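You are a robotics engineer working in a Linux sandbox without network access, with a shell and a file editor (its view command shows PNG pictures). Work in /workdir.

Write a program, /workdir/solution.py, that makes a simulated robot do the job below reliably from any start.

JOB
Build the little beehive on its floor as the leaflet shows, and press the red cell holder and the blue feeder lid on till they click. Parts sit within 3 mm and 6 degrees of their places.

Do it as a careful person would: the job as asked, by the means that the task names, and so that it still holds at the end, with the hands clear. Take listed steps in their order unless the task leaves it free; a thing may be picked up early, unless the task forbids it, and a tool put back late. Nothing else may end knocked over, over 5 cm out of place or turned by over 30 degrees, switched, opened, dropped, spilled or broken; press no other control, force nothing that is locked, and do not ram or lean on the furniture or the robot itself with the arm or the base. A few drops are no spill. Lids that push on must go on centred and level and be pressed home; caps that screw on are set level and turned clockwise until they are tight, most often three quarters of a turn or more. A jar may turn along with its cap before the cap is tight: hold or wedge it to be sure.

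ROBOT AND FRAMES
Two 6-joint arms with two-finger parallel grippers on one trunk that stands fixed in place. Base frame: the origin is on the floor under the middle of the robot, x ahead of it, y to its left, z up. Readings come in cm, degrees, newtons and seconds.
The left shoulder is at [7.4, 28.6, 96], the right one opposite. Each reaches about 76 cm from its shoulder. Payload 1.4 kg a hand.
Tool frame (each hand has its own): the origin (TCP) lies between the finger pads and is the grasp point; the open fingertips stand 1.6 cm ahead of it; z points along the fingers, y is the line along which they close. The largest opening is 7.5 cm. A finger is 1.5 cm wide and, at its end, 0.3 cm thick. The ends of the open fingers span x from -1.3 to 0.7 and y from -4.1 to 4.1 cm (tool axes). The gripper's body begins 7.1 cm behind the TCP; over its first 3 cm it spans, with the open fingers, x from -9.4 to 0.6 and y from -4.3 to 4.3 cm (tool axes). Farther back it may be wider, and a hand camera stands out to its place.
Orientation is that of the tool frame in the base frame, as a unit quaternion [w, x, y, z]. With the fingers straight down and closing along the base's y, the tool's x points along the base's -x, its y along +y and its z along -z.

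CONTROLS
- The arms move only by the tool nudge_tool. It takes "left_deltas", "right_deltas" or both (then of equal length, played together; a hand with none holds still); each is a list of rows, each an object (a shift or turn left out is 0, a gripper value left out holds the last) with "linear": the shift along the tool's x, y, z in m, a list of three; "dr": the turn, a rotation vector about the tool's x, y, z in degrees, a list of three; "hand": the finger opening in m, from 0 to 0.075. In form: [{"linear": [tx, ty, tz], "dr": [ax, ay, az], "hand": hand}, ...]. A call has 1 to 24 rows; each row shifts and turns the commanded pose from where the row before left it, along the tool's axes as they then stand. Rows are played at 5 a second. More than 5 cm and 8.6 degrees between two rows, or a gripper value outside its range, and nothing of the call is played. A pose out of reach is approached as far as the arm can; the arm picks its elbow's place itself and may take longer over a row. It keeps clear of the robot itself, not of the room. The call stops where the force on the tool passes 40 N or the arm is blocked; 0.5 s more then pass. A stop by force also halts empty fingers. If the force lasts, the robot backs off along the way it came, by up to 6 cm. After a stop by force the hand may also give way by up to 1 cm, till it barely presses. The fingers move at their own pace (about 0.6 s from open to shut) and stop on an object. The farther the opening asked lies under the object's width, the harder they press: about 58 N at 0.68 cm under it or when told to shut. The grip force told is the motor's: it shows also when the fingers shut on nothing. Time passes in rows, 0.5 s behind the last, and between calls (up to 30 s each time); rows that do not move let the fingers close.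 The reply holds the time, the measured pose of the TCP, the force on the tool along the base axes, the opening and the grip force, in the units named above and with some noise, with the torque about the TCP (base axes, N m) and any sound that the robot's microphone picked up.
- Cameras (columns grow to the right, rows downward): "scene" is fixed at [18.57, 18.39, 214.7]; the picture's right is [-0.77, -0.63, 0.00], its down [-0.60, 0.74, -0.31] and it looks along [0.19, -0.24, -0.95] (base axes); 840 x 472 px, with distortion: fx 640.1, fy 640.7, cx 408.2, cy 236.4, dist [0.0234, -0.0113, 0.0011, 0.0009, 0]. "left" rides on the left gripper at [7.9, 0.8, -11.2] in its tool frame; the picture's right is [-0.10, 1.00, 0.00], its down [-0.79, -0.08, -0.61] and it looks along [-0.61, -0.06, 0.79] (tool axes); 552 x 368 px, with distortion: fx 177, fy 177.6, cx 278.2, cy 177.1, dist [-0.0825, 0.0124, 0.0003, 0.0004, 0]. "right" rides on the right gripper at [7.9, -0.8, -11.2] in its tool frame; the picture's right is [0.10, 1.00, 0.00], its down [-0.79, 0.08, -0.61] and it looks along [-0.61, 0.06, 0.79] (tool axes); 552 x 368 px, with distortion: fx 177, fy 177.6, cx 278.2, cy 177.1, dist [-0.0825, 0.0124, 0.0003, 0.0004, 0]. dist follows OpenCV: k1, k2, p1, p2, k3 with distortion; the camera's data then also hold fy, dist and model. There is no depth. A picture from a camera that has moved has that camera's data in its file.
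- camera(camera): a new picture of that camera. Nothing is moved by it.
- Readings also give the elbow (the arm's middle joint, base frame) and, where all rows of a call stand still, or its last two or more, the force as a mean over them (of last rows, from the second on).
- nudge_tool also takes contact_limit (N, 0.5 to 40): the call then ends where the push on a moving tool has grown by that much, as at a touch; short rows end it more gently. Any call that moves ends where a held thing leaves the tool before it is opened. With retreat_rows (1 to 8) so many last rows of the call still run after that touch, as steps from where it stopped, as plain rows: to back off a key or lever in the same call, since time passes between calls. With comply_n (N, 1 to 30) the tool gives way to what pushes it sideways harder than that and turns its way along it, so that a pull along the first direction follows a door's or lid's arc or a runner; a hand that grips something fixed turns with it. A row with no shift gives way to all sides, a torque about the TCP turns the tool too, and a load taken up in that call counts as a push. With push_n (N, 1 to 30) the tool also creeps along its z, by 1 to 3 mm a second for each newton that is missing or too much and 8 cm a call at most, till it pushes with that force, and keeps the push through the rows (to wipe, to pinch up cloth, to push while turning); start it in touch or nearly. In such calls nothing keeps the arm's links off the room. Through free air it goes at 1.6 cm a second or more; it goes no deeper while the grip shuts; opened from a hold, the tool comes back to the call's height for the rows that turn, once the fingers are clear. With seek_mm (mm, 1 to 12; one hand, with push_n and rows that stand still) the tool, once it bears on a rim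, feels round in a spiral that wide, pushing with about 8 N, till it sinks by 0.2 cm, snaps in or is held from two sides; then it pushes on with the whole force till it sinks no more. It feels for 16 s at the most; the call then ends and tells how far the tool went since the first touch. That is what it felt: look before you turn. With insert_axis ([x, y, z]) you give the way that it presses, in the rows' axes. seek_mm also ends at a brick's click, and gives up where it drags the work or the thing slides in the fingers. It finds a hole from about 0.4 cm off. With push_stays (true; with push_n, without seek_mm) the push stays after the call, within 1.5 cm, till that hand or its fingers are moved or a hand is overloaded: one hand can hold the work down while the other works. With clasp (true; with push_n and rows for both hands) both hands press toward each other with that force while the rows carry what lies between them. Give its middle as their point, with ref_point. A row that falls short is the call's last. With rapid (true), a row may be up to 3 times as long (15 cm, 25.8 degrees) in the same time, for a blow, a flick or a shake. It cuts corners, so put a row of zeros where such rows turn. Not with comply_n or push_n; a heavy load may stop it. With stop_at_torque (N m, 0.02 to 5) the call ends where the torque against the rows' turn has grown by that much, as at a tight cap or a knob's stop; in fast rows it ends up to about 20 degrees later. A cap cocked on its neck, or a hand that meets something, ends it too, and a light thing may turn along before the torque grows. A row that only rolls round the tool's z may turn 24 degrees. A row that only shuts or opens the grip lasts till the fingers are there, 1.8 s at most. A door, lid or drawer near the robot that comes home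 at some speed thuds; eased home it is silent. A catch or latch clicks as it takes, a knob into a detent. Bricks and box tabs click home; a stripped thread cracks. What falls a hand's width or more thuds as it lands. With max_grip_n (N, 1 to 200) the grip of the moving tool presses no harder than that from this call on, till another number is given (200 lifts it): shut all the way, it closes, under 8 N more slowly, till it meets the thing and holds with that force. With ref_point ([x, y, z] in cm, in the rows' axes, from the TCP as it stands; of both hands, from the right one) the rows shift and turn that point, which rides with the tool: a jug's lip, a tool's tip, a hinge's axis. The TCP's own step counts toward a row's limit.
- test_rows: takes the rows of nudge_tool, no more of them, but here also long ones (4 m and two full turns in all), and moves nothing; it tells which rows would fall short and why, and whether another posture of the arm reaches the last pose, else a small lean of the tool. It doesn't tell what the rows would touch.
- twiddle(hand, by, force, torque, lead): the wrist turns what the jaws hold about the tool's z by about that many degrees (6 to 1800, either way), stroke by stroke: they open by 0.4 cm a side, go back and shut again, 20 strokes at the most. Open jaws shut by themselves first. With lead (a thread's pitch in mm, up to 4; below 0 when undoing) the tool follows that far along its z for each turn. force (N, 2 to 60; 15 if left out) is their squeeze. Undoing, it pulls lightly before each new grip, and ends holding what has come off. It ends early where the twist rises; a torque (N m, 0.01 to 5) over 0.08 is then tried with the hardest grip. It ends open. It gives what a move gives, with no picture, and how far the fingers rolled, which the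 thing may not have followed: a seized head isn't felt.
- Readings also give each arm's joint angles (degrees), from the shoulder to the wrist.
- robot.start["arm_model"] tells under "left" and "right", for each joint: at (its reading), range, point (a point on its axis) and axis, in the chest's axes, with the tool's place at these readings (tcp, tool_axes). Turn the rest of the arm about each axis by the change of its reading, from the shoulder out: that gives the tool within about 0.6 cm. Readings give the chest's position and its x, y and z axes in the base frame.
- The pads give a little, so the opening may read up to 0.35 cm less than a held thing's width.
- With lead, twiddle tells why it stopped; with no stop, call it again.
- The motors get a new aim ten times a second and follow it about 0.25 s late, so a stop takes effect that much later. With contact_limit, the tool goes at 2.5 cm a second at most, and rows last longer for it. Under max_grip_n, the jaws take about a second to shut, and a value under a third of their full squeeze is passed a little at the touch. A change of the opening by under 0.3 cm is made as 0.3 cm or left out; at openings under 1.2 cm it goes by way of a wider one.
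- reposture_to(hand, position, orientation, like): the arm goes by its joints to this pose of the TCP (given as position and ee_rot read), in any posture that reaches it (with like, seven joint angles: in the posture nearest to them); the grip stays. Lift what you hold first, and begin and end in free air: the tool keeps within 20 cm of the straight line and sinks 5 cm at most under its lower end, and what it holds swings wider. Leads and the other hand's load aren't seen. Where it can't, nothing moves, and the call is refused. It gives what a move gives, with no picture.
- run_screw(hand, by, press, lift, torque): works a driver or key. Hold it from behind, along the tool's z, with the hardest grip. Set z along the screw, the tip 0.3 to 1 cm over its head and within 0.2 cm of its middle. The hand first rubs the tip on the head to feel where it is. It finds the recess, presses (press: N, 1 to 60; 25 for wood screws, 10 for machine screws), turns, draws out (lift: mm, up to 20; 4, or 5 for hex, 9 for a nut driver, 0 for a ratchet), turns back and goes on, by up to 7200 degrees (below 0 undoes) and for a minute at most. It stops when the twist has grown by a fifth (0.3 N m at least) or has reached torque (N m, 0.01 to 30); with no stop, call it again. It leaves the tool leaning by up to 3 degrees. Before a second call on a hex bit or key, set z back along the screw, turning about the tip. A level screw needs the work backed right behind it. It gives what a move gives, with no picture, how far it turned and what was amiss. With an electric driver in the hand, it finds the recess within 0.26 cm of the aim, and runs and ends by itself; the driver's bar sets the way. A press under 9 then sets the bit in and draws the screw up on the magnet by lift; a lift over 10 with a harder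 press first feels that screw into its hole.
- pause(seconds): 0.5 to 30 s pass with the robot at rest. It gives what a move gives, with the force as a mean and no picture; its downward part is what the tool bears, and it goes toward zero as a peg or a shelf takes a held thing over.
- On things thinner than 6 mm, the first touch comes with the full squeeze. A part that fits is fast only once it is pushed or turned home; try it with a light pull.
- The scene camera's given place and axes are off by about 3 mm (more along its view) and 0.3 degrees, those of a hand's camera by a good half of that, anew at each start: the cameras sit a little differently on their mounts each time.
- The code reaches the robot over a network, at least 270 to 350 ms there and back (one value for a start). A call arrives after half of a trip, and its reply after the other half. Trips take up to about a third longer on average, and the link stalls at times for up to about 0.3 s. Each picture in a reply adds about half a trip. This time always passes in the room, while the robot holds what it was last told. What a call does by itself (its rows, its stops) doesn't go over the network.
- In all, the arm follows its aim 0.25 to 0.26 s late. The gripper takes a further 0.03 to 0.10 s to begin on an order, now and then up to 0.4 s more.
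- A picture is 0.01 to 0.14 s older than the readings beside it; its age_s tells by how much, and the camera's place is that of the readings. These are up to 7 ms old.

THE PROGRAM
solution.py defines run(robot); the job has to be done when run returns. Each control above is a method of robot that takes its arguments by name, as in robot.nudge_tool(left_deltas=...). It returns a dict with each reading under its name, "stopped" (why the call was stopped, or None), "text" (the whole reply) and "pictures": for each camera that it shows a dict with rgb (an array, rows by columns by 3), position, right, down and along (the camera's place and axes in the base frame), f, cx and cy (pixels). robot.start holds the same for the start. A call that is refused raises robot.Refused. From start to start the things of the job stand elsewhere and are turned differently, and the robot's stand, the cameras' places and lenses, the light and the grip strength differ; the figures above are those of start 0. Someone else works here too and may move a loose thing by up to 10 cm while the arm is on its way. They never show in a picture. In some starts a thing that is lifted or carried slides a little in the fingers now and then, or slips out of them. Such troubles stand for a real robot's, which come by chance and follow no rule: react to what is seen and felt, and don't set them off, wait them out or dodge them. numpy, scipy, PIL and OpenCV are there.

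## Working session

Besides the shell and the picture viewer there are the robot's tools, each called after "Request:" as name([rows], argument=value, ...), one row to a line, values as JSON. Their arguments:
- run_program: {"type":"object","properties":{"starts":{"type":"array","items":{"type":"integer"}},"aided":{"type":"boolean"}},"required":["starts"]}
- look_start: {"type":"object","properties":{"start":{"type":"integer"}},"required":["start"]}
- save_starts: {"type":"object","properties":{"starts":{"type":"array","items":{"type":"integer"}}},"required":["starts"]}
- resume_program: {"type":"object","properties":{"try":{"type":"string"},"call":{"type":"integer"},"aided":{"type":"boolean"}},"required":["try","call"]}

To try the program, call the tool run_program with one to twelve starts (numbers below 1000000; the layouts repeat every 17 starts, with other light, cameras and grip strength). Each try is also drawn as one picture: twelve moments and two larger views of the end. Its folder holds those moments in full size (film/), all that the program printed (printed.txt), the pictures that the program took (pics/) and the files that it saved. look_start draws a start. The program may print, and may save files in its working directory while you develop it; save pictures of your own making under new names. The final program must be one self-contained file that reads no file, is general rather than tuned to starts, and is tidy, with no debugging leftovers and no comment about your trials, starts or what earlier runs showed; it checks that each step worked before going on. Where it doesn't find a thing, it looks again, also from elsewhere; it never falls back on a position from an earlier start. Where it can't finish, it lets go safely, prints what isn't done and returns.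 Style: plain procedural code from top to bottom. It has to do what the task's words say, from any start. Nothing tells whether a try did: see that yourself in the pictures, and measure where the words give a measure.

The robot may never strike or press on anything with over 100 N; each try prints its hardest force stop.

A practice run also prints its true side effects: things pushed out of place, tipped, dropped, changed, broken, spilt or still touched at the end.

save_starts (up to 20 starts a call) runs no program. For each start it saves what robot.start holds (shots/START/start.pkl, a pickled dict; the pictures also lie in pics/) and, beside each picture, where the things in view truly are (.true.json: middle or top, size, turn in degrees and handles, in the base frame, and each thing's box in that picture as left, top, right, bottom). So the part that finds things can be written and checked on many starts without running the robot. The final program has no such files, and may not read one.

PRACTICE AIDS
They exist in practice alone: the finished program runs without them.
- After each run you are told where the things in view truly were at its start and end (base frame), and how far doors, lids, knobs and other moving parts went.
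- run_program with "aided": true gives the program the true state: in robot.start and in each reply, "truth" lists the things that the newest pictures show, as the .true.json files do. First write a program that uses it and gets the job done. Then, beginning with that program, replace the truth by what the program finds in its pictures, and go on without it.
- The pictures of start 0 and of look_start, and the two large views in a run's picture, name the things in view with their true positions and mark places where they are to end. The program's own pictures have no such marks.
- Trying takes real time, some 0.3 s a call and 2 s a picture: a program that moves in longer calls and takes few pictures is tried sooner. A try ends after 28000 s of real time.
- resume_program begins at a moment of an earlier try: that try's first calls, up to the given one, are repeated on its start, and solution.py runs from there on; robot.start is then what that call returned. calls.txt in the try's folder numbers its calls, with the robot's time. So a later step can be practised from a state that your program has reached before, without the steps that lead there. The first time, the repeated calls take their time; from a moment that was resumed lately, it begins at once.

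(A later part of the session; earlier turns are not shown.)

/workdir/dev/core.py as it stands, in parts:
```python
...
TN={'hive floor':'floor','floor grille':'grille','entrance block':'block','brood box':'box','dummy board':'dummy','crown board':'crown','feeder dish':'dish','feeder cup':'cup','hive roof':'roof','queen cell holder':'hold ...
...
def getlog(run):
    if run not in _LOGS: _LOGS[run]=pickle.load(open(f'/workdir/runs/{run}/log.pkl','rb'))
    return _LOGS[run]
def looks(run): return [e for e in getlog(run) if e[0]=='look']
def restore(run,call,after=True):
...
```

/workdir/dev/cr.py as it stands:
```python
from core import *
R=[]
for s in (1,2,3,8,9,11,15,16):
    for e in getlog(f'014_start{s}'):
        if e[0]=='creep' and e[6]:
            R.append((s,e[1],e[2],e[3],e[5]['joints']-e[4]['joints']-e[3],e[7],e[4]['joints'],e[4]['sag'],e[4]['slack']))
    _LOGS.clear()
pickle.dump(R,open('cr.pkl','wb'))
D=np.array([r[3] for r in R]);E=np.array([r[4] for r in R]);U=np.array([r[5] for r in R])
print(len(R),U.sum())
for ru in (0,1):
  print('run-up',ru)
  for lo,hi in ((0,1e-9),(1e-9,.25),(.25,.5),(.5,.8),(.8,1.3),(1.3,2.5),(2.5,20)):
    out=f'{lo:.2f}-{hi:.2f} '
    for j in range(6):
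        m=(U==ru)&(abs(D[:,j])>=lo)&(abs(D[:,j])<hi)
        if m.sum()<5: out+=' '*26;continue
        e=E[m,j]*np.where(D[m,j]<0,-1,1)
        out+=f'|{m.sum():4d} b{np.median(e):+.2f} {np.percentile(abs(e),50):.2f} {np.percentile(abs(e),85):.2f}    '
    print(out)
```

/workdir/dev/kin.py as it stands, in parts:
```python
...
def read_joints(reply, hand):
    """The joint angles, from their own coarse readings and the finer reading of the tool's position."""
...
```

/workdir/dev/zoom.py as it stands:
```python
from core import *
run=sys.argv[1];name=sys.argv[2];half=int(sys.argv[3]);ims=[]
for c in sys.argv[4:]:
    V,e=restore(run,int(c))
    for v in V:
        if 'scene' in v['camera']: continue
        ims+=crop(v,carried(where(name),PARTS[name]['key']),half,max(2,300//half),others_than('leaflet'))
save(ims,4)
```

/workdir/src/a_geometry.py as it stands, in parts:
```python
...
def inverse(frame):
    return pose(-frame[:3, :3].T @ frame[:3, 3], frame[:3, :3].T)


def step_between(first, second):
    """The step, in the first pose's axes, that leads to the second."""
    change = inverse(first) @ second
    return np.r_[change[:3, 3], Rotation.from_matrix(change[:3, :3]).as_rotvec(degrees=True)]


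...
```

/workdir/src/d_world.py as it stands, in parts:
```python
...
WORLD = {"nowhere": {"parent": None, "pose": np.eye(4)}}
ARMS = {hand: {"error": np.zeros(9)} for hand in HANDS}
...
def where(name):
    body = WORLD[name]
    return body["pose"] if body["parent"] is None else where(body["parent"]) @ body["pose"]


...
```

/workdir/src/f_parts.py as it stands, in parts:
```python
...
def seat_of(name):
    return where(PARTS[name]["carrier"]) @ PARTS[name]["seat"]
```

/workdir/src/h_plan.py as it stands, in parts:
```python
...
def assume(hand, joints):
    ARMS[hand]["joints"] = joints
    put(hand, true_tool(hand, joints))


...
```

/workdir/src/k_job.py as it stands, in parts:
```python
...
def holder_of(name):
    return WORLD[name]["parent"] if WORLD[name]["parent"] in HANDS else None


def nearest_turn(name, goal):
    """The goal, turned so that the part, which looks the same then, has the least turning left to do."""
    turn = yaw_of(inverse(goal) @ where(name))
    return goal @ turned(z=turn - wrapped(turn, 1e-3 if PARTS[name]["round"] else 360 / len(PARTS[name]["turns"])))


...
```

```bash
cd /workdir/runs; awk '/=== build_in crown/{f=1} f' 014_start3/trace.txt | cut -c1-250 | sed -n '10,42p;70,86p'
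```

```text
[659 1335s]    creep r  ask [0.19 0.04 3.47] got [0.35 0.06 3.73] dq [ 0.   -4.35 -2.03  6.34  0.    0.  ] err [-0.01 -0.39 -0.06  0.04  0.01 -0.  ]
[660 1335s] look 0.3s all 0.78 r:0.05,0.2 | holder n58 s0.97 c0.91 e0.92 d0.63,0.6
[660 1335s] === pick holder None
[662 1342s] travel left [ 15. -32. 110.  78.   0.   0.] err [-0.03 -2.19  0.85 -0.13  0.73 -0.11]
[665 1350s] travel right [42. 34. 69. 75.  7. 73.] err [ 0.19 -0.43  0.28 -0.15 -0.39 -0.09]
[667 1355s] travel left [-8. 38. 88. 50. 68.  5.] err [-0.25 -0.95  0.26 -0.42 -0.7  -0.38]
[669 1355s] look 1.5s all 0.87 l:0.18,0.6 r:0.25,0.3 | holder n117 s0.83 c0.78 e0.82 d0.12,1.2 MISS [-0.17  0.35  4.37  0.39 -1.07 -0.  ] | floor n307 s0.77 c0.57 e0.83 d0.09,0.3 | crown n700 s0.89 c0.54 e0.89 d0.04,0.0
[670 1360s]    creep r  ask [ 0.19 -0.3  -2.99] got [ 0.13 -0.06 -3.11] dq [-0.83  0.63  5.9  -5.81 -0.91 -0.71] err [ 0.17  0.28 -0.14 -0.14 -0.31  0.2 ]
[672 1360s] look 1.0s all 0.87 l:0.02,0.1 r:0.06,0.2 | holder n115 s0.72 c0.81 e0.72 d0.12,0.3 MISS [-0.23  0.15  1.28 -0.08  0.57  0.  ] | floor n325 s0.82 c0.56 e0.86 d0.02,0.0 | crown n601 s0.89 c0.53 e0.88 d0.04,0.0
[673 1365s]    creep r RU ask [ 0.2  -0.12 -0.15] got [ 0.16 -0.13 -0.38] dq [0.   0.16 0.   0.   0.83 1.12] err [ 0.06  0.34 -0.01 -0.    0.08 -0.02]
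[673 1365s] poised holder miss 0.016 h 0.25
[675 1365s] look 1.1s all 0.84 l:0.04,0.2 r:0.03,0.1 | holder n120 s0.70 c0.80 e0.70 d0.09,0.4 MISS [ 0.07  0.07  0.86 -0.68  0.3  -0.  ] | floor n327 s0.73 c0.55 e0.80 d0.03,0.0 | crown n601 s0.88 c0.51 e0.88 d0.04,0.0
[676 1370s]    creep r  ask [-0.08 -0.07 -0.69] got [-0.04 -0.12 -0.75] dq [0.   1.02 0.   0.   0.   0.  ] err [-0.08  0.08  0.    0.   -0.01 -0.  ]
[678 1370s] look 1.1s all 0.85 l:0.05,0.2 r:0.09,0.2 | holder n98 s0.78 c0.90 e0.77 d0.13,0.1 MISS [-0.08 -0.1   0.22 -1.56  0.57  0.  ] | floor n317 s0.76 c0.55 e0.80 d0.05,0.0 | crown n563 s0.87 c0.53 e0.87 d0.10,0.0
[678 1370s] === pass_rim holder None
[679 1374s]    creep r  ask [ 0.05  0.01 -0.72] got [ 0.1   0.01 -0.02] dq [ 0.   -1.25  3.57 -4.02  0.   -1.14] err [-0.09 -0.56 -0.69  0.82 -0.11 -0.16]
[680 1376s]    creep r  ask [-0.03 -0.01 -1.2 ] got [-0.04  0.08 -0.04] dq [ 0.    0.7   1.65 -1.92  0.    0.62] err [ 0.11 -0.67 -1.61  1.83 -0.01 -0.5 ]
[681 1377s] bear 9 [-0.8, -0.6, 7.2] [35.18 -1.17 89.59]
[682 1379s] bear 15 [0.7, 0.3, 13.9] [35.16 -1.18 89.55]
[683 1380s] bear 20 [1.8, 1.8, 20.5] [35.17 -1.17 89.46]
[684 1382s] bear 25 [1.0, 0.2, 23.3] [35.06 -1.29 89.27]
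[685 1383s] bear 29 [1.1, -0.1, 26.5] [35.02 -1.33 89.03]
[686 1385s] bear 32 [0.6, 0.3, 30.2] [35.05 -1.42 88.78]
[687 1386s] bear 35 [0.3, 1.7, 32.7] [35.07 -1.44 88.73]
[688 1390s] bear 0 [-2.2, -0.8, 2.3] [35.19 -1.17 89.66]
[688 1390s] === press_home holder False
[689 1392s] grip right 5.0 5.03 0.1
[690 1394s]    creep r  ask [0.02 0.02 1.  ] got [0.04 0.09 1.03] dq [ 0.    0.   -2.28  2.58  0.    0.  ] err [ 0.03  0.01 -0.09 -0.06 -0.07 -0.11]
[691 1396s]    creep r  ask [0.12 0.1  3.46] got [0.19 0.18 3.63] dq [ 0.   -0.86 -6.53  7.11  0.    0.  ] err [ 0.01  0.24 -0.79  0.58 -0.01  0.  ]
[693 1396s] look 1.1s all 0.90 l:0.05,0.1 r:0.07,0.1 | floor n308 s0.83 c0.62 e0.87 d0.03,0.1 | crown n654 s0.88 c0.55 e0.86 d0.02,0.1 | holder n178 s0.81 c0.91 e0.81 d0.28,1.2 MISS [ 0.04 -0.02  0.46 -0.83 -0.53 -0.  ]
[693 1396s] TROUBLE the holder doesn't sit right
[694 1400s] bear 0 [3.2, 0.8, -0.2] [42.33  9.69 93.97]
[695 1401s] bear 0 [1.9, 1.5, 0.8] [35.26 -1.03 94.3 ]
[730 1469s]    creep r  ask [ 0.07  0.04 -0.73] got [-0.07  0.08 -0.03] dq [ 0.35 -1.68  4.19 -4.6   0.87  0.  ] err [ 0.05 -0.72 -0.41  0.87 -0.27  0.  ]
[731 1472s]    creep r  ask [ 0.13 -0.03 -1.2 ] got [ 0.04 -0.02 -0.03] dq [ 0.    0.89  1.31 -2.01  0.36  0.  ] err [-0.03 -0.97 -1.13  1.78 -0.29  0.01]
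[732 1473s] bear 9 [0.9, 0.1, 8.6] [35.45 -1.31 88.95]
[733 1475s] bear 15 [2.1, 1.2, 15.6] [35.49 -1.38 88.87]
[734 1476s] bear 20 [0.9, 0.0, 17.1] [35.5  -1.4  88.82]
[735 1478s] bear 25 [0.4, -0.8, 23.1] [35.37 -1.49 88.59]
[736 1479s] bear 29 [-0.1, 0.3, 26.7] [35.32 -1.52 88.42]
[737 1481s] bear 32 [0.1, -0.4, 28.0] [35.33 -1.59 88.1 ]
[738 1482s] bear 35 [0.2, -0.3, 33.4] [35.33 -1.6  88.05]
[739 1486s] bear 0 [-1.0, -0.4, 3.9] [35.5  -1.33 88.97]
[739 1486s] === press_home holder False
[740 1487s] grip right 4.199999999999999 4.18 0.1
[741 1489s]    creep r  ask [0.02 0.02 0.99] got [-0.06 -0.06  0.82] dq [ 0.    0.   -2.28  2.65  0.    0.  ] err [-0.01 -0.04  0.47 -0.3   0.01 -0.01]
[742 1492s]    creep r  ask [0.25 0.21 3.66] got [0.31 0.27 3.68] dq [ 0.   -1.11 -6.63  7.14  0.    0.  ] err [ 0.01  0.1  -0.21  0.03 -0.01  0.01]
[744 1492s] look 1.0s all 0.88 l:0.05,0.2 r:0.10,0.2 | floor n308 s0.71 c0.79 e0.85 d0.07,0.2 | crown n664 s0.94 c0.54 e0.92 d0.09,0.2 | holder n183 s0.87 c0.88 e0.86 d0.25,2.9 MISS [ 0.03  0.05  0.38  1.06 -2.4  -0.  ]
[744 1492s] TROUBLE the holder doesn't sit right
[745 1496s] bear 0 [-0.6, 0.1, -1.0] [39.24 11.1  94.06]
```

```bash
cd /workdir/dev; export OMP_NUM_THREADS=1 OPENBLAS_NUM_THREADS=1; sed -i 's/    _LOGS.clear()/    import core; core._LOGS.clear()/' cr.py; python cr.py; cd ../runs; grep -h "bear [1-9]\|heard\|press_home" 014_start15/trace.txt 014_start3/trace.txt 012*/trace.txt| cut -c1-120 | grep -v "thud"
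```

```text
2333 1228
run-up 0
0.00-0.00 | 860 b+0.00 0.04 0.09    | 290 b-0.01 0.04 0.16    | 228 b-0.00 0.04 0.40    |  93 b-0.01 0.11 0.51    | 677 b-0.00 0.02 0.10    | 778 b+0.00 0.01 0.10    
0.00-0.25                                                                                                                                   |   8 b+0.00 0.14 0.22    
0.25-0.50 | 142 b-0.08 0.10 0.24                              |  12 b+0.02 0.24 0.52    |  41 b+0.08 0.24 0.42    | 128 b+0.01 0.17 0.36    | 117 b+0.01 0.14 0.33    
0.50-0.80 |  60 b-0.09 0.14 0.36    | 113 b-0.15 0.28 0.60    |  90 b-0.10 0.31 0.59    |  77 b-0.05 0.25 0.52    | 124 b-0.07 0.16 0.50    | 120 b+0.01 0.14 0.30    
0.80-1.30 |  32 b-0.16 0.17 0.37    | 107 b-0.03 0.35 0.90    | 123 b-0.11 0.36 0.80    |  91 b-0.13 0.36 0.75    |  97 b-0.16 0.26 0.84    |  53 b-0.12 0.18 0.51    
1.30-2.50 |   8 b-0.19 0.23 0.32    | 258 b+0.02 0.26 0.81    | 235 b+0.04 0.32 0.79    | 110 b-0.05 0.34 1.26    |  65 b-0.38 0.44 1.38    |  20 b-0.23 0.26 0.79    
2.50-20.00                           | 337 b-0.11 0.30 0.94    | 415 b-0.12 0.34 0.89    | 692 b-0.05 0.29 0.79    |  13 b-0.58 0.58 2.08    |   9 b-0.07 0.18 0.39    
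run-up 1
0.00-0.00 |1175 b+0.00 0.04 0.10    | 493 b-0.00 0.02 0.04    |1205 b-0.01 0.05 0.33    | 462 b+0.00 0.03 0.22    | 438 b+0.00 0.02 0.10    | 508 b-0.00 0.00 0.09    
0.00-0.25                           | 185 b-0.04 0.19 0.49                              | 109 b-0.05 0.18 0.41    | 238 b-0.04 0.14 0.28    | 186 b+0.01 0.10 0.20    
0.25-0.50                           | 194 b-0.15 0.29 0.58                              | 324 b-0.23 0.33 0.65    | 270 b-0.18 0.24 0.41    | 284 b-0.04 0.13 0.30    
0.50-0.80 |  18 b-0.08 0.20 0.35    | 162 b-0.37 0.49 0.68    |   5 b-3.27 3.27 3.61    | 152 b-0.26 0.38 0.93    | 127 b-0.33 0.41 0.71    | 148 b-0.07 0.13 0.34    
0.80-1.30 |  34 b-0.19 0.21 0.46    | 173 b-0.73 0.75 1.02    |   6 b-0.66 0.66 1.51    |  91 b-0.81 0.82 1.19    |  69 b-0.83 0.84 1.10    |  73 b-0.07 0.15 0.31    
1.30-2.50                           |  16 b-0.33 0.66 1.27                              |  58 b-0.93 1.04 1.70    |  76 b-1.31 1.31 1.83    |  24 b-0.02 0.20 1.05    
2.50-20.00                           |   5 b+0.60 0.60 0.87    |   7 b-0.42 0.42 0.87    |  32 b-4.07 4.07 5.10    |  10 b-1.40 1.40 2.32    |   5 b+0.05 0.06 0.17    
[611 1263s] bear 9 [0.3, -1.5, 10.1] [46.11  1.47 89.04]
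[612 1265s] bear 15 [0.3, -0.4, 14.6] [45.99  1.48 88.76]
[613 1267s] TEXT heard: snap
[613 1267s] bear 20 [-0.3, 0.4, 17.1] [45.85  1.52 88.35]
[614 1271s] === press_home holder True
[735 1520s] bear 9 [0.6, -0.3, 8.0] [45.88 -7.66 91.31]
[736 1522s] bear 15 [-0.4, 2.3, 12.3] [45.69 -7.55 91.07]
[737 1525s] TEXT heard: snap
[737 1525s] bear 20 [0.4, -1.1, 17.4] [45.65 -7.5  90.83]
[738 1529s] === press_home lid True
[681 1377s] bear 9 [-0.8, -0.6, 7.2] [35.18 -1.17 89.59]
[682 1379s] bear 15 [0.7, 0.3, 13.9] [35.16 -1.18 89.55]
[683 1380s] bear 20 [1.8, 1.8, 20.5] [35.17 -1.17 89.46]
[684 1382s] bear 25 [1.0, 0.2, 23.3] [35.06 -1.29 89.27]
[685 1383s] bear 29 [1.1, -0.1, 26.5] [35.02 -1.33 89.03]
[686 1385s] bear 32 [0.6, 0.3, 30.2] [35.05 -1.42 88.78]
[687 1386s] bear 35 [0.3, 1.7, 32.7] [35.07 -1.44 88.73]
[688 1390s] === press_home holder False
[732 1473s] bear 9 [0.9, 0.1, 8.6] [35.45 -1.31 88.95]
[733 1475s] bear 15 [2.1, 1.2, 15.6] [35.49 -1.38 88.87]
[734 1476s] bear 20 [0.9, 0.0, 17.1] [35.5  -1.4  88.82]
[735 1478s] bear 25 [0.4, -0.8, 23.1] [35.37 -1.49 88.59]
[736 1479s] bear 29 [-0.1, 0.3, 26.7] [35.32 -1.52 88.42]
[737 1481s] bear 32 [0.1, -0.4, 28.0] [35.33 -1.59 88.1 ]
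[738 1482s] bear 35 [0.2, -0.3, 33.4] [35.33 -1.6  88.05]
[739 1486s] === press_home holder False
[782 1567s] bear 9 [-0.8, -1.0, 7.8] [35.38 -1.04 89.12]
[783 1569s] bear 15 [-0.9, -0.9, 12.0] [35.39 -1.06 89.07]
[784 1570s] bear 20 [-1.7, -1.7, 18.0] [35.39 -1.06 88.99]
[785 1572s] bear 25 [-0.2, 0.0, 23.7] [35.3  -1.21 88.82]
[786 1573s] bear 29 [0.8, -1.0, 27.3] [35.24 -1.18 88.67]
[787 1575s] bear 32 [1.7, 0.7, 29.9] [35.19 -1.21 88.33]
[788 1576s] bear 35 [1.4, 0.9, 35.2] [35.19 -1.21 88.27]
[789 1580s] === press_home holder False
[902 1803s] bear 9 [-1.0, 1.3, 5.9] [35.51 -9.99 91.35]
[903 1804s] TEXT heard: snap
[903 1804s] bear 15 [-0.9, 1.2, 13.2] [35.38 -9.9  91.1 ]
[904 1808s] === press_home lid True
[318 642s] bear 8 [0.8, -0.4, 6.4] [33.75  0.55 89.32]
[319 644s] bear 14 [-0.4, 0.0, 10.6] [33.71  0.51 89.19]
[320 645s] bear 20 [0.2, -0.3, 17.5] [33.76  0.43 88.95]
[321 647s] TEXT heard: snap
[321 647s] bear 26 [0.5, 1.2, 23.0] [33.65  0.28 88.43]
[322 648s] bear 31 [0.7, 1.5, 27.9] [33.61  0.19 87.95]
[323 650s] bear 35 [0.9, 0.9, 31.8] [33.57  0.18 87.83]
[324 654s] === press_home holder False
[458 942s] bear 8 [-0.4, 0.8, 6.4] [33.91 -8.37 91.49]
[459 944s] bear 14 [0.6, -0.7, 12.5] [33.91 -8.26 91.35]
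[460 946s] TEXT heard: snap
[460 946s] bear 20 [-0.3, -0.6, 17.8] [33.77 -8.22 91.16]
[461 947s] bear 26 [-1.0, 2.0, 23.0] [33.64 -8.02 90.79]
[462 949s] bear 31 [-0.3, 0.1, 28.0] [33.59 -7.97 90.34]
```

```bash
cd /workdir/dev; export OMP_NUM_THREADS=1 OPENBLAS_NUM_THREADS=1; cat > t.py <<'E'
from core import *
for run,names in (('014_start3',('queen cell holder','feeder lid','hive roof')),('014_start15',('queen cell holder','feeder lid','hive roof'))):
    last={}
    for e in looks(run):
        T={t['name']:t for t in e[7]} if e[7] else {}
        for n in names:
            if n in T and 'crown board' in T and TN[n] in e[5] and e[4][0][TN[n]]['parent'] in ('crown','dish'):
                t=T[n];c=T['crown board']
                print(run,e[1],n,{k:t[k] for k in t if k in('centre','foot_top_z','yaw','tilt','size','leans')},'crown',c['centre'],c['foot_top_z'],c['yaw'])
    print(T['hive roof'] if 'hive roof' in T else '')
E
python t.py | cut -c1-420
```

```text
014_start3 693 queen cell holder {'centre': [35.7, -1.2, 87.7], 'size': [2.8, 2.8, 2.0], 'yaw': 106.0, 'tilt': 2, 'foot_top_z': [86.6, 88.7]} crown [35.7, -6.1, 87.2] [86.0, 88.4] 90.0
014_start3 705 queen cell holder {'centre': [35.7, -1.2, 87.7], 'size': [2.8, 2.8, 2.0], 'yaw': 106.0, 'tilt': 2, 'foot_top_z': [86.6, 88.7]} crown [35.7, -6.1, 87.2] [86.0, 88.4] 90.0
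014_start3 707 queen cell holder {'centre': [35.7, -1.2, 87.7], 'size': [2.8, 2.8, 2.0], 'yaw': 106.0, 'tilt': 2, 'foot_top_z': [86.6, 88.7]} crown [35.7, -6.1, 87.2] [86.0, 88.4] 90.0
014_start3 744 queen cell holder {'centre': [35.8, -1.2, 87.6], 'size': [2.8, 2.8, 2.0], 'yaw': 30.0, 'tilt': 3, 'foot_top_z': [86.5, 88.7]} crown [35.8, -6.0, 87.2] [86.0, 88.4] 90.0
014_start3 756 queen cell holder {'centre': [35.8, -1.2, 87.6], 'size': [2.8, 2.8, 2.0], 'yaw': 30.0, 'tilt': 3, 'foot_top_z': [86.5, 88.7]} crown [35.8, -6.0, 87.2] [86.0, 88.4] 90.0
014_start3 758 queen cell holder {'centre': [35.8, -1.2, 87.6], 'size': [2.8, 2.8, 2.0], 'yaw': 30.0, 'tilt': 3, 'foot_top_z': [86.5, 88.7]} crown [35.8, -6.0, 87.2] [86.0, 88.4] 90.0
014_start3 794 queen cell holder {'centre': [35.9, -1.3, 87.5], 'size': [2.8, 2.8, 2.0], 'yaw': -48.0, 'tilt': 9, 'foot_top_z': [86.2, 88.8]} crown [35.8, -6.0, 87.2] [86.0, 88.4] 90.0
014_start3 909 feeder lid {'centre': [35.8, -10.3, 89.7], 'size': [6.0, 6.0, 1.8], 'yaw': 66.0, 'tilt': 0, 'foot_top_z': [88.8, 90.6]} crown [35.8, -6.0, 87.2] [86.0, 88.4] 90.0
014_start3 962 hive roof {'centre': [35.8, -6.1, 89.3], 'size': [20.0, 15.2, 7.8], 'yaw': -90.0, 'tilt': 0, 'foot_top_z': [85.4, 93.2]} crown [35.8, -6.1, 87.2] [86.0, 88.4] 90.0
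{'name': 'hive roof', 'centre': [35.8, -6.2, 89.3], 'size': [20.0, 15.2, 7.8], 'yaw': -90.0, 'tilt': 0, 'foot_top_z': [85.4, 93.2]}
014_start15 619 queen cell holder {'centre': [46.6, 1.0, 87.2], 'size': [2.8, 2.8, 2.0], 'yaw': -112.0, 'tilt': 4, 'foot_top_z': [86.1, 88.3]} crown [46.6, -3.9, 87.2] [86.0, 88.4] 89.0
014_start15 743 feeder lid {'centre': [46.6, -8.1, 89.7], 'size': [6.0, 6.0, 1.8], 'yaw': 35.0, 'tilt': 0, 'foot_top_z': [88.8, 90.6]} crown [46.6, -3.9, 87.2] [86.0, 88.4] 89.0
014_start15 835 hive roof {'centre': [46.6, -4.0, 89.3], 'size': [20.0, 15.2, 7.8], 'yaw': -91.0, 'tilt': 0, 'foot_top_z': [85.4, 93.2]} crown [46.6, -3.9, 87.2] [86.0, 88.4] 89.0
014_start15 1076 hive roof {'centre': [46.4, -3.9, 89.3], 'size': [20.0, 15.2, 7.8], 'yaw': -91.0, 'tilt': 0, 'foot_top_z': [85.4, 93.2]} crown [46.4, -4.0, 87.2] [86.0, 88.4] 89.0
{'name': 'hive roof', 'centre': [46.4, -3.9, 89.3], 'size': [20.0, 15.2, 7.8], 'yaw': -91.0, 'tilt': 0, 'foot_top_z': [85.4, 93.2]}
```

```bash
cd /workdir/dev; export OMP_NUM_THREADS=1 OPENBLAS_NUM_THREADS=1; cat > t.py <<'E'
from core import *
for run,lo,hi in (('014_start3',678,689),('014_start3',729,740),('014_start3',779,790),('014_start15',608,615),('014_start15',732,739)):
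    V,e=restore(run,lo-1)
    n='holder' if holder_of('holder') else 'lid';h=holder_of(n);print(run,e[1],n,h,'in hand',step_between(np.eye(4),inverse(WORLD[n]['pose'])))
    for x in getlog(run):
        if x[0]=='call' and lo<=x[1]<=hi:
            r=x[3];assume(h,read_joints(r,h))
            print(x[1],ARMS[h]['joints'],step_between(nearest_turn(n,seat_of(n)),where(n)),'F',r[h+'_contact_force'],'T',r[h+'_wrist_torque'],r[h+'_opening'])
E
python t.py | cut -c1-420; python zoom.py 014_start3 holder 30 678 693 794
```

```text
014_start3 678 holder right in hand [ -0.59  -0.04   3.3    0.01 172.59   0.04]
679 [41.03 34.39 78.12 66.13  5.99 72.2 ] [ 0.03  0.07  0.22  0.34  0.   -0.  ] F [0.0, -0.3, 2.4] T [0.0, 0.0, -0.03] 2.65
680 [41.14 34.42 78.16 66.04  5.98 72.31] [-0.04  0.12  0.18  0.37  0.01 -0.  ] F [-0.2, -0.3, 5.6] T [-0.05, 0.0, 0.02] 2.65
681 [41.05 34.47 78.18 66.1   6.22 72.3 ] [ 0.08  0.03  0.13  0.17 -0.17  0.  ] F [-0.8, -0.6, 7.2] T [0.02, 0.04, -0.02] 2.65
682 [41.06 34.54 78.18 66.12  6.21 72.3 ] [ 0.07  0.    0.08  0.08 -0.14 -0.  ] F [0.7, 0.3, 13.9] T [-0.04, 0.04, -0.01] 2.65
683 [41.1  34.63 78.23 66.01  6.3  72.3 ] [ 0.08  0.01 -0.01  0.03 -0.22 -0.  ] F [1.8, 1.8, 20.5] T [-0.11, 0.1, 0.01] 2.65
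684 [41.11 34.72 78.53 66.01  6.4  72.3 ] [ 0.04 -0.17 -0.2  -0.38 -0.18  0.  ] F [1.0, 0.2, 23.3] T [-0.08, 0.09, 0.01] 2.65
685 [41.11 35.03 78.6  65.98  6.4  72.3 ] [ 0.01 -0.24 -0.45 -0.7  -0.07  0.  ] F [1.1, -0.1, 26.5] T [-0.04, 0.08, 0.0] 2.65
686 [41.01 35.4  78.58 65.98  6.44 72.3 ] [ 0.07 -0.33 -0.69 -1.06  0.01 -0.  ] F [0.6, 0.3, 30.2] T [-0.1, 0.12, 0.01] 2.65
687 [40.99 35.44 78.63 65.91  6.51 72.3 ] [ 0.11 -0.33 -0.74 -1.09 -0.05 -0.  ] F [0.3, 1.7, 32.7] T [-0.12, 0.11, 0.03] 2.65
688 [40.99 34.38 78.19 66.1   6.1  72.3 ] [ 0.09  0.04  0.19  0.28 -0.09 -0.  ] F [-2.2, -0.8, 2.3] T [-0.01, 0.01, -0.02] 2.65
689 [40.94 34.39 78.18 66.09  6.08 72.3 ] [ 0.12  0.03  0.19  0.3  -0.08 -0.  ] F [-1.6, -1.3, -0.3] T [0.01, 0.03, -0.01] 5.03
014_start3 729 holder right in hand [  -0.01   -0.23    2.65 -106.3   138.56    6.35]
730 [40.16 34.69 79.2  65.31  5.32 76.  ] [-0.02 -0.14  0.21 -0.14  0.27  0.  ] F [1.0, -0.1, 2.3] T [0.06, 0.02, 0.0] 2.69
731 [40.13 34.61 79.38 65.08  5.39 76.  ] [-0.01 -0.08  0.18 -0.01  0.34  0.  ] F [-0.1, -0.7, 4.7] T [-0.02, -0.01, 0.0] 2.69
732 [40.11 34.67 79.4  65.12  5.49 76.  ] [ 0.05 -0.06  0.12  0.01  0.18 -0.  ] F [0.9, 0.1, 8.6] T [0.0, 0.07, -0.01] 2.69
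733 [40.02 34.71 79.52 65.01  5.53 76.  ] [ 0.11 -0.01  0.04  0.02  0.11  0.  ] F [2.1, 1.2, 15.6] T [0.04, 0.1, -0.01] 2.69
734 [40.01 34.79 79.51 65.02  5.59 76.  ] [ 0.13  0.01 -0.01  0.04  0.02 -0.  ] F [0.9, 0.0, 17.1] T [0.11, 0.11, 0.0] 2.69
735 [40.08 34.87 79.89 64.91  5.71 76.  ] [ 0.27 -0.09 -0.24 -0.04 -0.34 -0.  ] F [0.4, -0.8, 23.1] T [0.13, 0.15, 0.0] 2.69
736 [40.09 35.1  79.92 64.92  5.7  76.  ] [ 0.33 -0.13 -0.41 -0.19 -0.58  0.  ] F [-0.1, 0.3, 26.7] T [0.15, 0.13, 0.01] 2.69
737 [40.01 35.59 79.89 64.89  5.69 76.  ] [ 0.4  -0.11 -0.73 -0.41 -0.94  0.  ] F [0.1, -0.4, 28.0] T [0.17, 0.14, -0.05] 2.69
738 [40.   35.6  80.   64.79  5.7  76.  ] [ 0.42 -0.11 -0.78 -0.42 -0.96 -0.  ] F [0.2, -0.3, 33.4] T [-0.09, 0.22, 0.01] 2.69
739 [39.97 34.67 79.38 65.1   5.31 76.  ] [ 0.05 -0.02  0.14 -0.13  0.3  -0.  ] F [-1.0, -0.4, 3.9] T [0.0, 0.0, -0.03] 2.69
740 [39.9  34.66 79.37 64.9   5.2  76.  ] [-0.04  0.05  0.16 -0.1   0.56 -0.  ] F [0.4, 0.8, 1.9] T [0.02, 0.02, -0.03] 4.18
014_start3 780 holder right in hand [   0.26   -0.12    2.91 -171.4    45.87    9.78]
781 [40.74 35.71 77.1  67.19  5.68 76.2 ] [ 0.08 -0.17  0.11 -0.13  0.15  0.  ] F [1.3, 1.4, 2.3] T [-0.02, -0.01, -0.01] 2.69
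782 [40.82 35.82 77.12 67.21  5.89 76.3 ] [ 0.1  -0.14  0.02  0.11  0.2  -0.  ] F [-0.8, -1.0, 7.8] T [0.06, 0.03, 0.02] 2.69
783 [40.85 35.89 77.11 67.21  6.02 76.3 ] [ 0.09 -0.12 -0.03  0.25  0.25  0.  ] F [-0.9, -0.9, 12.0] T [0.09, 0.08, -0.01] 2.69
784 [40.84 36.02 77.09 67.18  6.02 76.3 ] [ 0.08 -0.12 -0.12  0.31  0.2  -0.  ] F [-1.7, -1.7, 18.0] T [0.14, 0.03, -0.03] 2.69
785 [40.8  36.05 77.43 67.17  6.1  76.29] [ 0.18  0.05 -0.29  0.62 -0.01  0.  ] F [-0.2, 0.0, 23.7] T [0.13, 0.08, 0.04] 2.69
786 [40.89 36.22 77.51 67.09  6.1  76.3 ] [ 0.25  0.04 -0.43  0.74 -0.12 -0.  ] F [0.8, -1.0, 27.3] T [0.25, 0.03, 0.03] 2.69
787 [40.9  36.53 77.8  66.78  6.1  76.3 ] [ 0.3   0.08 -0.78  0.94 -0.32 -0.  ] F [1.7, 0.7, 29.9] T [0.11, 0.14, 0.01] 2.69
788 [40.93 36.62 77.78 66.77  6.19 76.31] [ 0.3   0.08 -0.83  1.04 -0.3   0.  ] F [1.4, 0.9, 35.2] T [-0.01, 0.09, -0.05] 2.69
789 [40.88 35.53 77.42 66.96  5.8  76.29] [ 0.16 -0.19  0.09 -0.11  0.3   0.  ] F [-1.0, -0.4, 3.3] T [0.05, -0.01, 0.0] 2.69
790 [40.88 35.54 77.42 66.96  5.8  76.29] [ 0.16 -0.19  0.08 -0.1   0.3   0.  ] F [-0.3, 0.8, 0.7] T [0.03, 0.03, 0.02] 4.96
014_start15 608 holder left in hand [ -0.28   0.54   2.73  78.12 135.65 -18.96]
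609 [-34.44  36.44  77.55  38.33   7.31  11.8 ] [ 0.11 -0.15  0.41 -1.    0.17  0.  ] F [-0.7, 0.0, 2.7] T [0.02, 0.01, 0.04] 2.65
610 [-34.4   36.51  77.53  38.42   7.9   14.  ] [ 0.14 -0.13  0.36 -0.81 -0.24 -0.  ] F [-3.7, 1.8, 2.5] T [0.03, -0.01, 0.02] 2.65
611 [-34.46  36.62  77.78  38.27   7.92  14.  ] [ 0.04 -0.1   0.15 -0.67 -0.08  0.  ] F [0.3, -1.5, 10.1] T [-0.07, -0.01, -0.01] 2.65
612 [-34.57  36.82  78.01  38.2    7.79  14.  ] [-0.09 -0.06 -0.13 -0.34  0.09 -0.  ] F [0.3, -0.4, 14.6] T [-0.02, 0.07, 0.0] 2.65
613 [-34.62  37.24  78.09  38.32   7.81  14.  ] [-0.25  0.03 -0.54  0.08  0.55 -0.  ] F [-0.3, 0.4, 17.1] T [0.05, 0.0, -0.01] 2.65
614 [-34.53  36.86  77.9   37.82   7.91  13.9 ] [ 0.06 -0.22 -0.06 -0.75 -0.1   0.  ] F [-1.8, 2.2, 1.0] T [0.03, -0.02, 0.03] 2.65
615 [-34.53  36.86  77.91  37.83   7.91  13.9 ] [ 0.06 -0.21 -0.06 -0.74 -0.1   0.  ] F [-1.0, 0.1, 0.8] T [-0.02, -0.02, 0.01] 5.03
014_start15 733 lid left in hand [ -0.52  -0.32   2.54 -39.02 145.87  10.59]
734 [-43.47  46.83  55.6   45.59   1.39   3.  ] [ 0.16  0.02  0.16  0.34 -0.39 -0.  ] F [1.3, -1.0, 1.5] T [0.03, 0.04, -0.03] 1.68
735 [-43.48  46.97  55.79  45.7    1.49   3.  ] [ 0.06 -0.1  -0.1   0.02 -0.07 -0.  ] F [0.6, -0.3, 8.0] T [0.0, 0.07, -0.02] 1.68
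736 [-43.53  47.16  55.8   46.16   1.51   3.  ] [-0.11 -0.27 -0.36 -0.35  0.48  0.  ] F [-0.4, 2.3, 12.3] T [-0.05, -0.01, 0.03] 1.68
737 [-43.5   47.26  56.09  46.01   1.6    3.  ] [-0.17 -0.31 -0.6  -0.55  0.64  0.  ] F [0.4, -1.1, 17.4] T [0.03, 0.14, 0.0] 1.68
738 [-43.55  47.12  55.35  45.95   1.38   3.  ] [ 0.13 -0.08 -0.02  0.12 -0.05  0.  ] F [-2.4, 2.2, 0.9] T [-0.06, -0.02, 0.0] 1.68
739 [-43.52  47.11  55.34  45.94   1.41   2.9 ] [ 0.13 -0.07  0.    0.08 -0.11 -0.  ] F [2.1, -2.2, 0.8] T [0.01, 0.03, -0.01] 3.86
```

View /workdir/v/s.png

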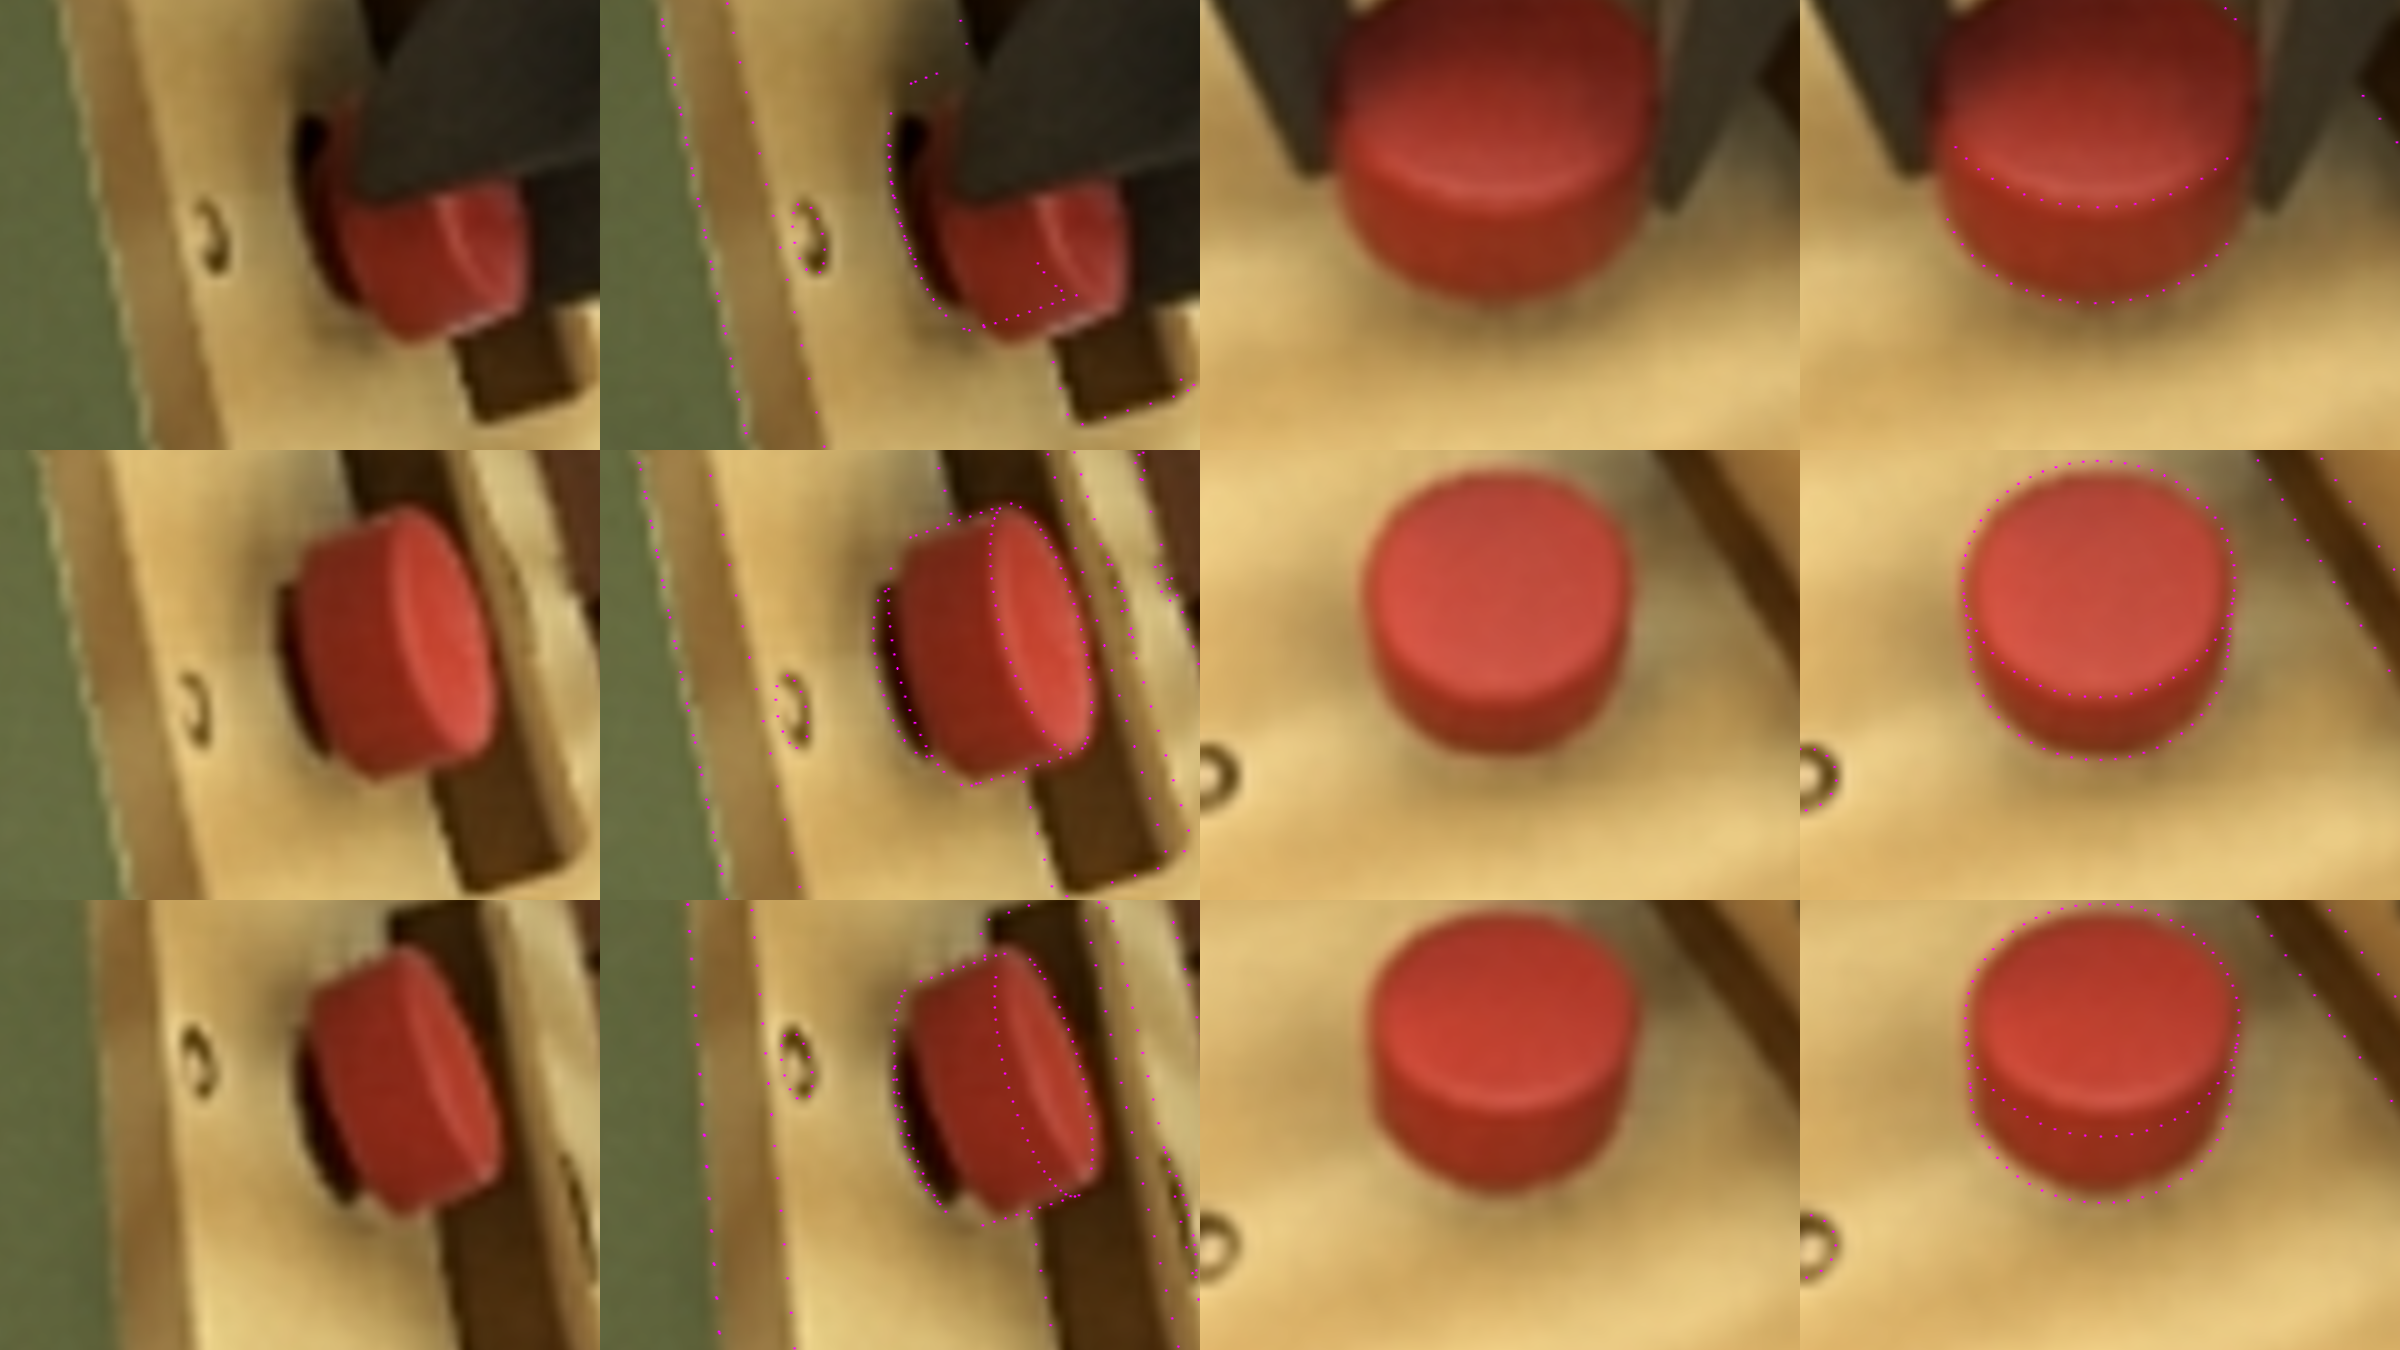

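```bash
cd /workdir/runs; awk -F'[][ ]' '$2>=176 && $2<=192' 014_start11/trace.txt | cut -c1-230; echo; awk -F'[][ ]' '$2>=212 && $2<=230' 014_start15/trace.txt | cut -c1-230; echo;  awk -F'[][ ]' '$2>=10 && $2<=32' 014_start1/trace.txt | grep -v find| cut -c1-230
```

```text
[176 383s] grip right 0 1.13 52.9
[177 386s]    creep r  ask [ 0.09 -0.07  3.48] got [ 0.36 -0.28  3.61] dq [ 0.   -4.75 -1.05  5.77  0.    0.  ] err [-0.03 -0.   -0.5   0.02 -0.09  0.  ]
[178 386s] look 0.3s all 0.79 r:0.10,0.2 | block n39 s1.00 c0.67 e0.92 d0.12,1.7
[178 386s] === pick block None
[182 402s] travel right [ 36.  42.  92.  53.  16. -58.] err [-0.1  -1.06  1.31 -0.23 -0.7   0.94]
[184 409s] travel left [-20.  41. 116. -27.  55. -52.] err [ 0.01 -0.47 -0.2   0.52 -0.46  0.29]
[186 409s] look 1.2s all 0.84 l:0.43,0.6 r:0.68,1.4 | block n60 s0.95 c0.53 e0.91 d0.04,1.2 MISS [ 0.69 -0.28  4.16  0.9   0.81 -1.51] | floor n1052 s0.83 c0.66 e0.82 d0.02,0.1
[187 413s] TEXT right hand out of reach, approached as far as the arm can: row 4 (row 4: the arm would meet the other arm; short by 0.6 cm and 1.0 degrees)
[188 414s] RESYNC right
[188 414s] TROUBLE the right arm was hindered
[189 415s] bear 0 [-0.2, 0.3, -0.5] [41.92  1.51 85.21]
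[190 417s] bear 0 [0.4, 0.5, -0.7] [ 39.8  -15.87  80.78]
[191 419s]    creep r  ask [-0.   -0.    0.99] got [0.02 0.07 1.04] dq [ 0.   -1.5   0.    1.06  0.    0.  ] err [ 0.07 -0.06 -0.04 -0.05  0.03  0.1 ]
[192 421s]    creep r  ask [0.   0.   2.44] got [-0.05 -0.05  2.49] dq [ 0.   -2.13 -2.42  5.13  0.    0.  ] err [-0.01 -0.62  0.85 -0.72 -0.01 -0.1 ]

[212 455s]    creep r  ask [ 0.01 -0.   -2.32] got [-0.13  0.16 -2.6 ] dq [ 0.    2.09  1.54 -3.13  0.    0.  ] err [ 0.12 -0.01  0.55 -0.27 -0.01  0.  ]
[213 457s]    creep r  ask [ 0.16 -0.24  0.14] got [ 0.24 -0.04  0.19] dq [-0.42  0.    0.   -0.59 -0.78  0.  ] err [ 0.15 -0.02  0.   -0.1  -0.23 -0.1 ]
[214 458s] grip right 0 1.36 59.8
[215 461s]    creep r  ask [ 0.11 -0.03  3.47] got [-0.68  0.04  1.78] dq [ 0.   -2.9  -3.12  5.94  0.    0.  ] err [ 0.05  1.1   0.92  0.17  0.59 -0.1 ]
[216 461s] look 0.3s all 0.86 r:0.11,0.3 | box n579 s0.87 c0.92 e0.86 d0.04,0.3
[216 461s] === pick box None
[219 471s] travel right [ 29.  16. 113.  13.  17.  25.] err [-0.4  -0.28  0.55  1.77 -0.15 -1.3 ]
[221 477s] travel left [-28.  17. 108.  15.  33.  35.] err [ 0.01 -0.3   0.86  0.36 -0.66 -0.57]
[223 477s] look 1.5s all 0.87 l:0.21,0.3 r:0.37,0.3 | box n1026 s0.87 c0.74 e0.87 d0.02,0.2 MISS [-1.34  1.1   2.67  2.01  1.71  0.89] | floor n406 s0.83 c0.56 e0.79 d0.00,0.0
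[224 482s]    creep r  ask [ 0.74  1.13 -1.28] got [-0.38  0.35 -1.64] dq [ 0.9   2.25  1.28 -5.51  0.55  1.87] err [-0.16 -0.57  0.23  3.32 -0.17 -1.16]
[225 485s]    creep r  ask [1.03 0.68 0.3 ] got [-0.04 -0.03 -0.06] dq [ 0.    0.    0.95 -4.6   0.    1.22] err [-0.01 -0.4   0.06  3.31  0.01 -1.12]
[226 487s]    creep r  ask [1.16 0.74 0.4 ] got [ 0.04 -0.03 -0.01] dq [ 0.    0.93 -1.14 -2.12  0.    1.14] err [-0.08 -0.83  0.98  2.28 -0.01 -1.04]
[226 487s] TROUBLE the right hand is blocked
[227 488s] bear 0 [1.5, -1.0, 0.3] [41.81  3.45 91.74]
[228 490s] bear 0 [-0.1, -0.9, 0.6] [ 44.45 -12.98  86.57]
[229 492s]    creep r  ask [0. 0. 1.] got [-0.12 -0.16  0.76] dq [ 0.   -1.07 -1.13  2.18  0.    0.  ] err [-0.04  0.    0.55 -0.37  0.21  0.1 ]
[230 495s]    creep r  ask [0.24 0.13 2.7 ] got [-0.08 -0.15  2.17] dq [ 0.   -2.29 -3.78  5.88  0.    0.  ] err [-0.06  0.1   0.93 -0.39  0.19  0.1 ]

[11 24s] travel right [ 22. -10.  92.  80.   0.   0.] err [-0.   -0.13  0.56 -0.51 -0.6  -0.4 ]
[14 24s] look 1.3s all 0.89 l:0.42,0.0 r:0.87,0.2
[14 24s] site [42. -6. 74.] -90.00000000000001 ['grille', 'dish', 'holder']
[14 24s] plan grille ('left', '0.6 pitch 15 open 3.5 (0, 0)')
[14 24s] plan grille ('left', '0.6 pitch 15 open 3.5 (0, 0)')
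[16 37s] travel left [-43.  44.  85.  44.  10.  45.] err [ 0.39 -0.64  0.39  0.41 -0.61 -0.52]
[17 37s] look 0.4s all 0.85 l:0.63,0.7 | grille n168 s0.95 c0.92 e0.93 d0.23,0.2
[18 41s]    creep l  ask [ 0.07 -1.   -2.12] got [ 0.22 -0.87 -2.01] dq [-0.63  2.97  0.   -3.54  0.75  0.37] err [ 0.17 -0.17  0.03 -0.03 -0.26 -0.17]
[19 41s] look 0.3s all 0.86 l:0.06,0.1 | grille n172 s0.99 c0.82 e0.97 d0.01,0.1
[20 44s]    creep l  ask [-0.07 -0.12 -2.3 ] got [-0.07 -0.13 -2.25] dq [ 0.    2.36  1.53 -4.02  0.47  0.  ] err [ 0.04 -0.14  0.14 -0.12  0.12  0.01]
[21 46s] grip left 0 1.09 58.6
[22 48s]    creep l  ask [ 0.15 -0.14  3.47] got [ 0.11 -0.04  3.15] dq [ 0.   -3.71 -2.13  5.79  0.    0.  ] err [ 0.09  0.6  -0.3   0.19  0.07  0.01]
[23 48s] look 0.3s all 0.86 l:0.04,0.2 | grille n135 s0.95 c0.77 e0.93 d0.04,1.2
[23 48s] === pick grille None
[26 59s] travel left [ 8. 52. 68. 46.  2.  9.] err [-0.24 -1.06  0.63 -0.07  0.49  0.65]
[27 59s] look 0.3s all 0.81 l:0.35,0.9 | grille n135 s0.89 c0.75 e0.87 d0.06,1.0
[28 62s]    creep l  ask [-0.13  0.56 -2.5 ] got [-0.35  0.39 -2.43] dq [ 0.    4.09 -1.82  0.   -2.19 -0.85] err [-0.12 -0.4   0.55  0.13  0.2   0.34]
[29 65s]    creep l  ask [ 0.27  0.17 -2.65] got [ 0.37  0.09 -2.71] dq [ 0.    2.37  1.85 -4.76 -0.54 -0.38] err [-0.1   0.23 -0.27 -0.01 -0.06 -0.32]
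[30 67s]    creep l  ask [-0.09  0.1  -0.7 ] got [ 0.07  0.03 -0.38] dq [ 0.37  0.87  0.   -0.51  0.71  0.  ] err [-0.1  -0.4   0.01 -0.06 -0.   -0.  ]
[31 69s]    creep l  ask [-0.18  0.04 -0.69] got [ 0.06 -0.12 -0.03] dq [ 0.    0.    1.72 -1.97  0.    0.8 ] err [-0.12 -0.26 -1.13  1.28  0.27 -0.09]
[32 71s]    creep l  ask [-0.22  0.17 -1.19] got [ 0.03 -0.04 -0.04] dq [ 0.    1.49  0.   -0.76 -0.8  -0.39] err [-0.09 -1.34 -0.19  0.85  0.63  0.18]
```

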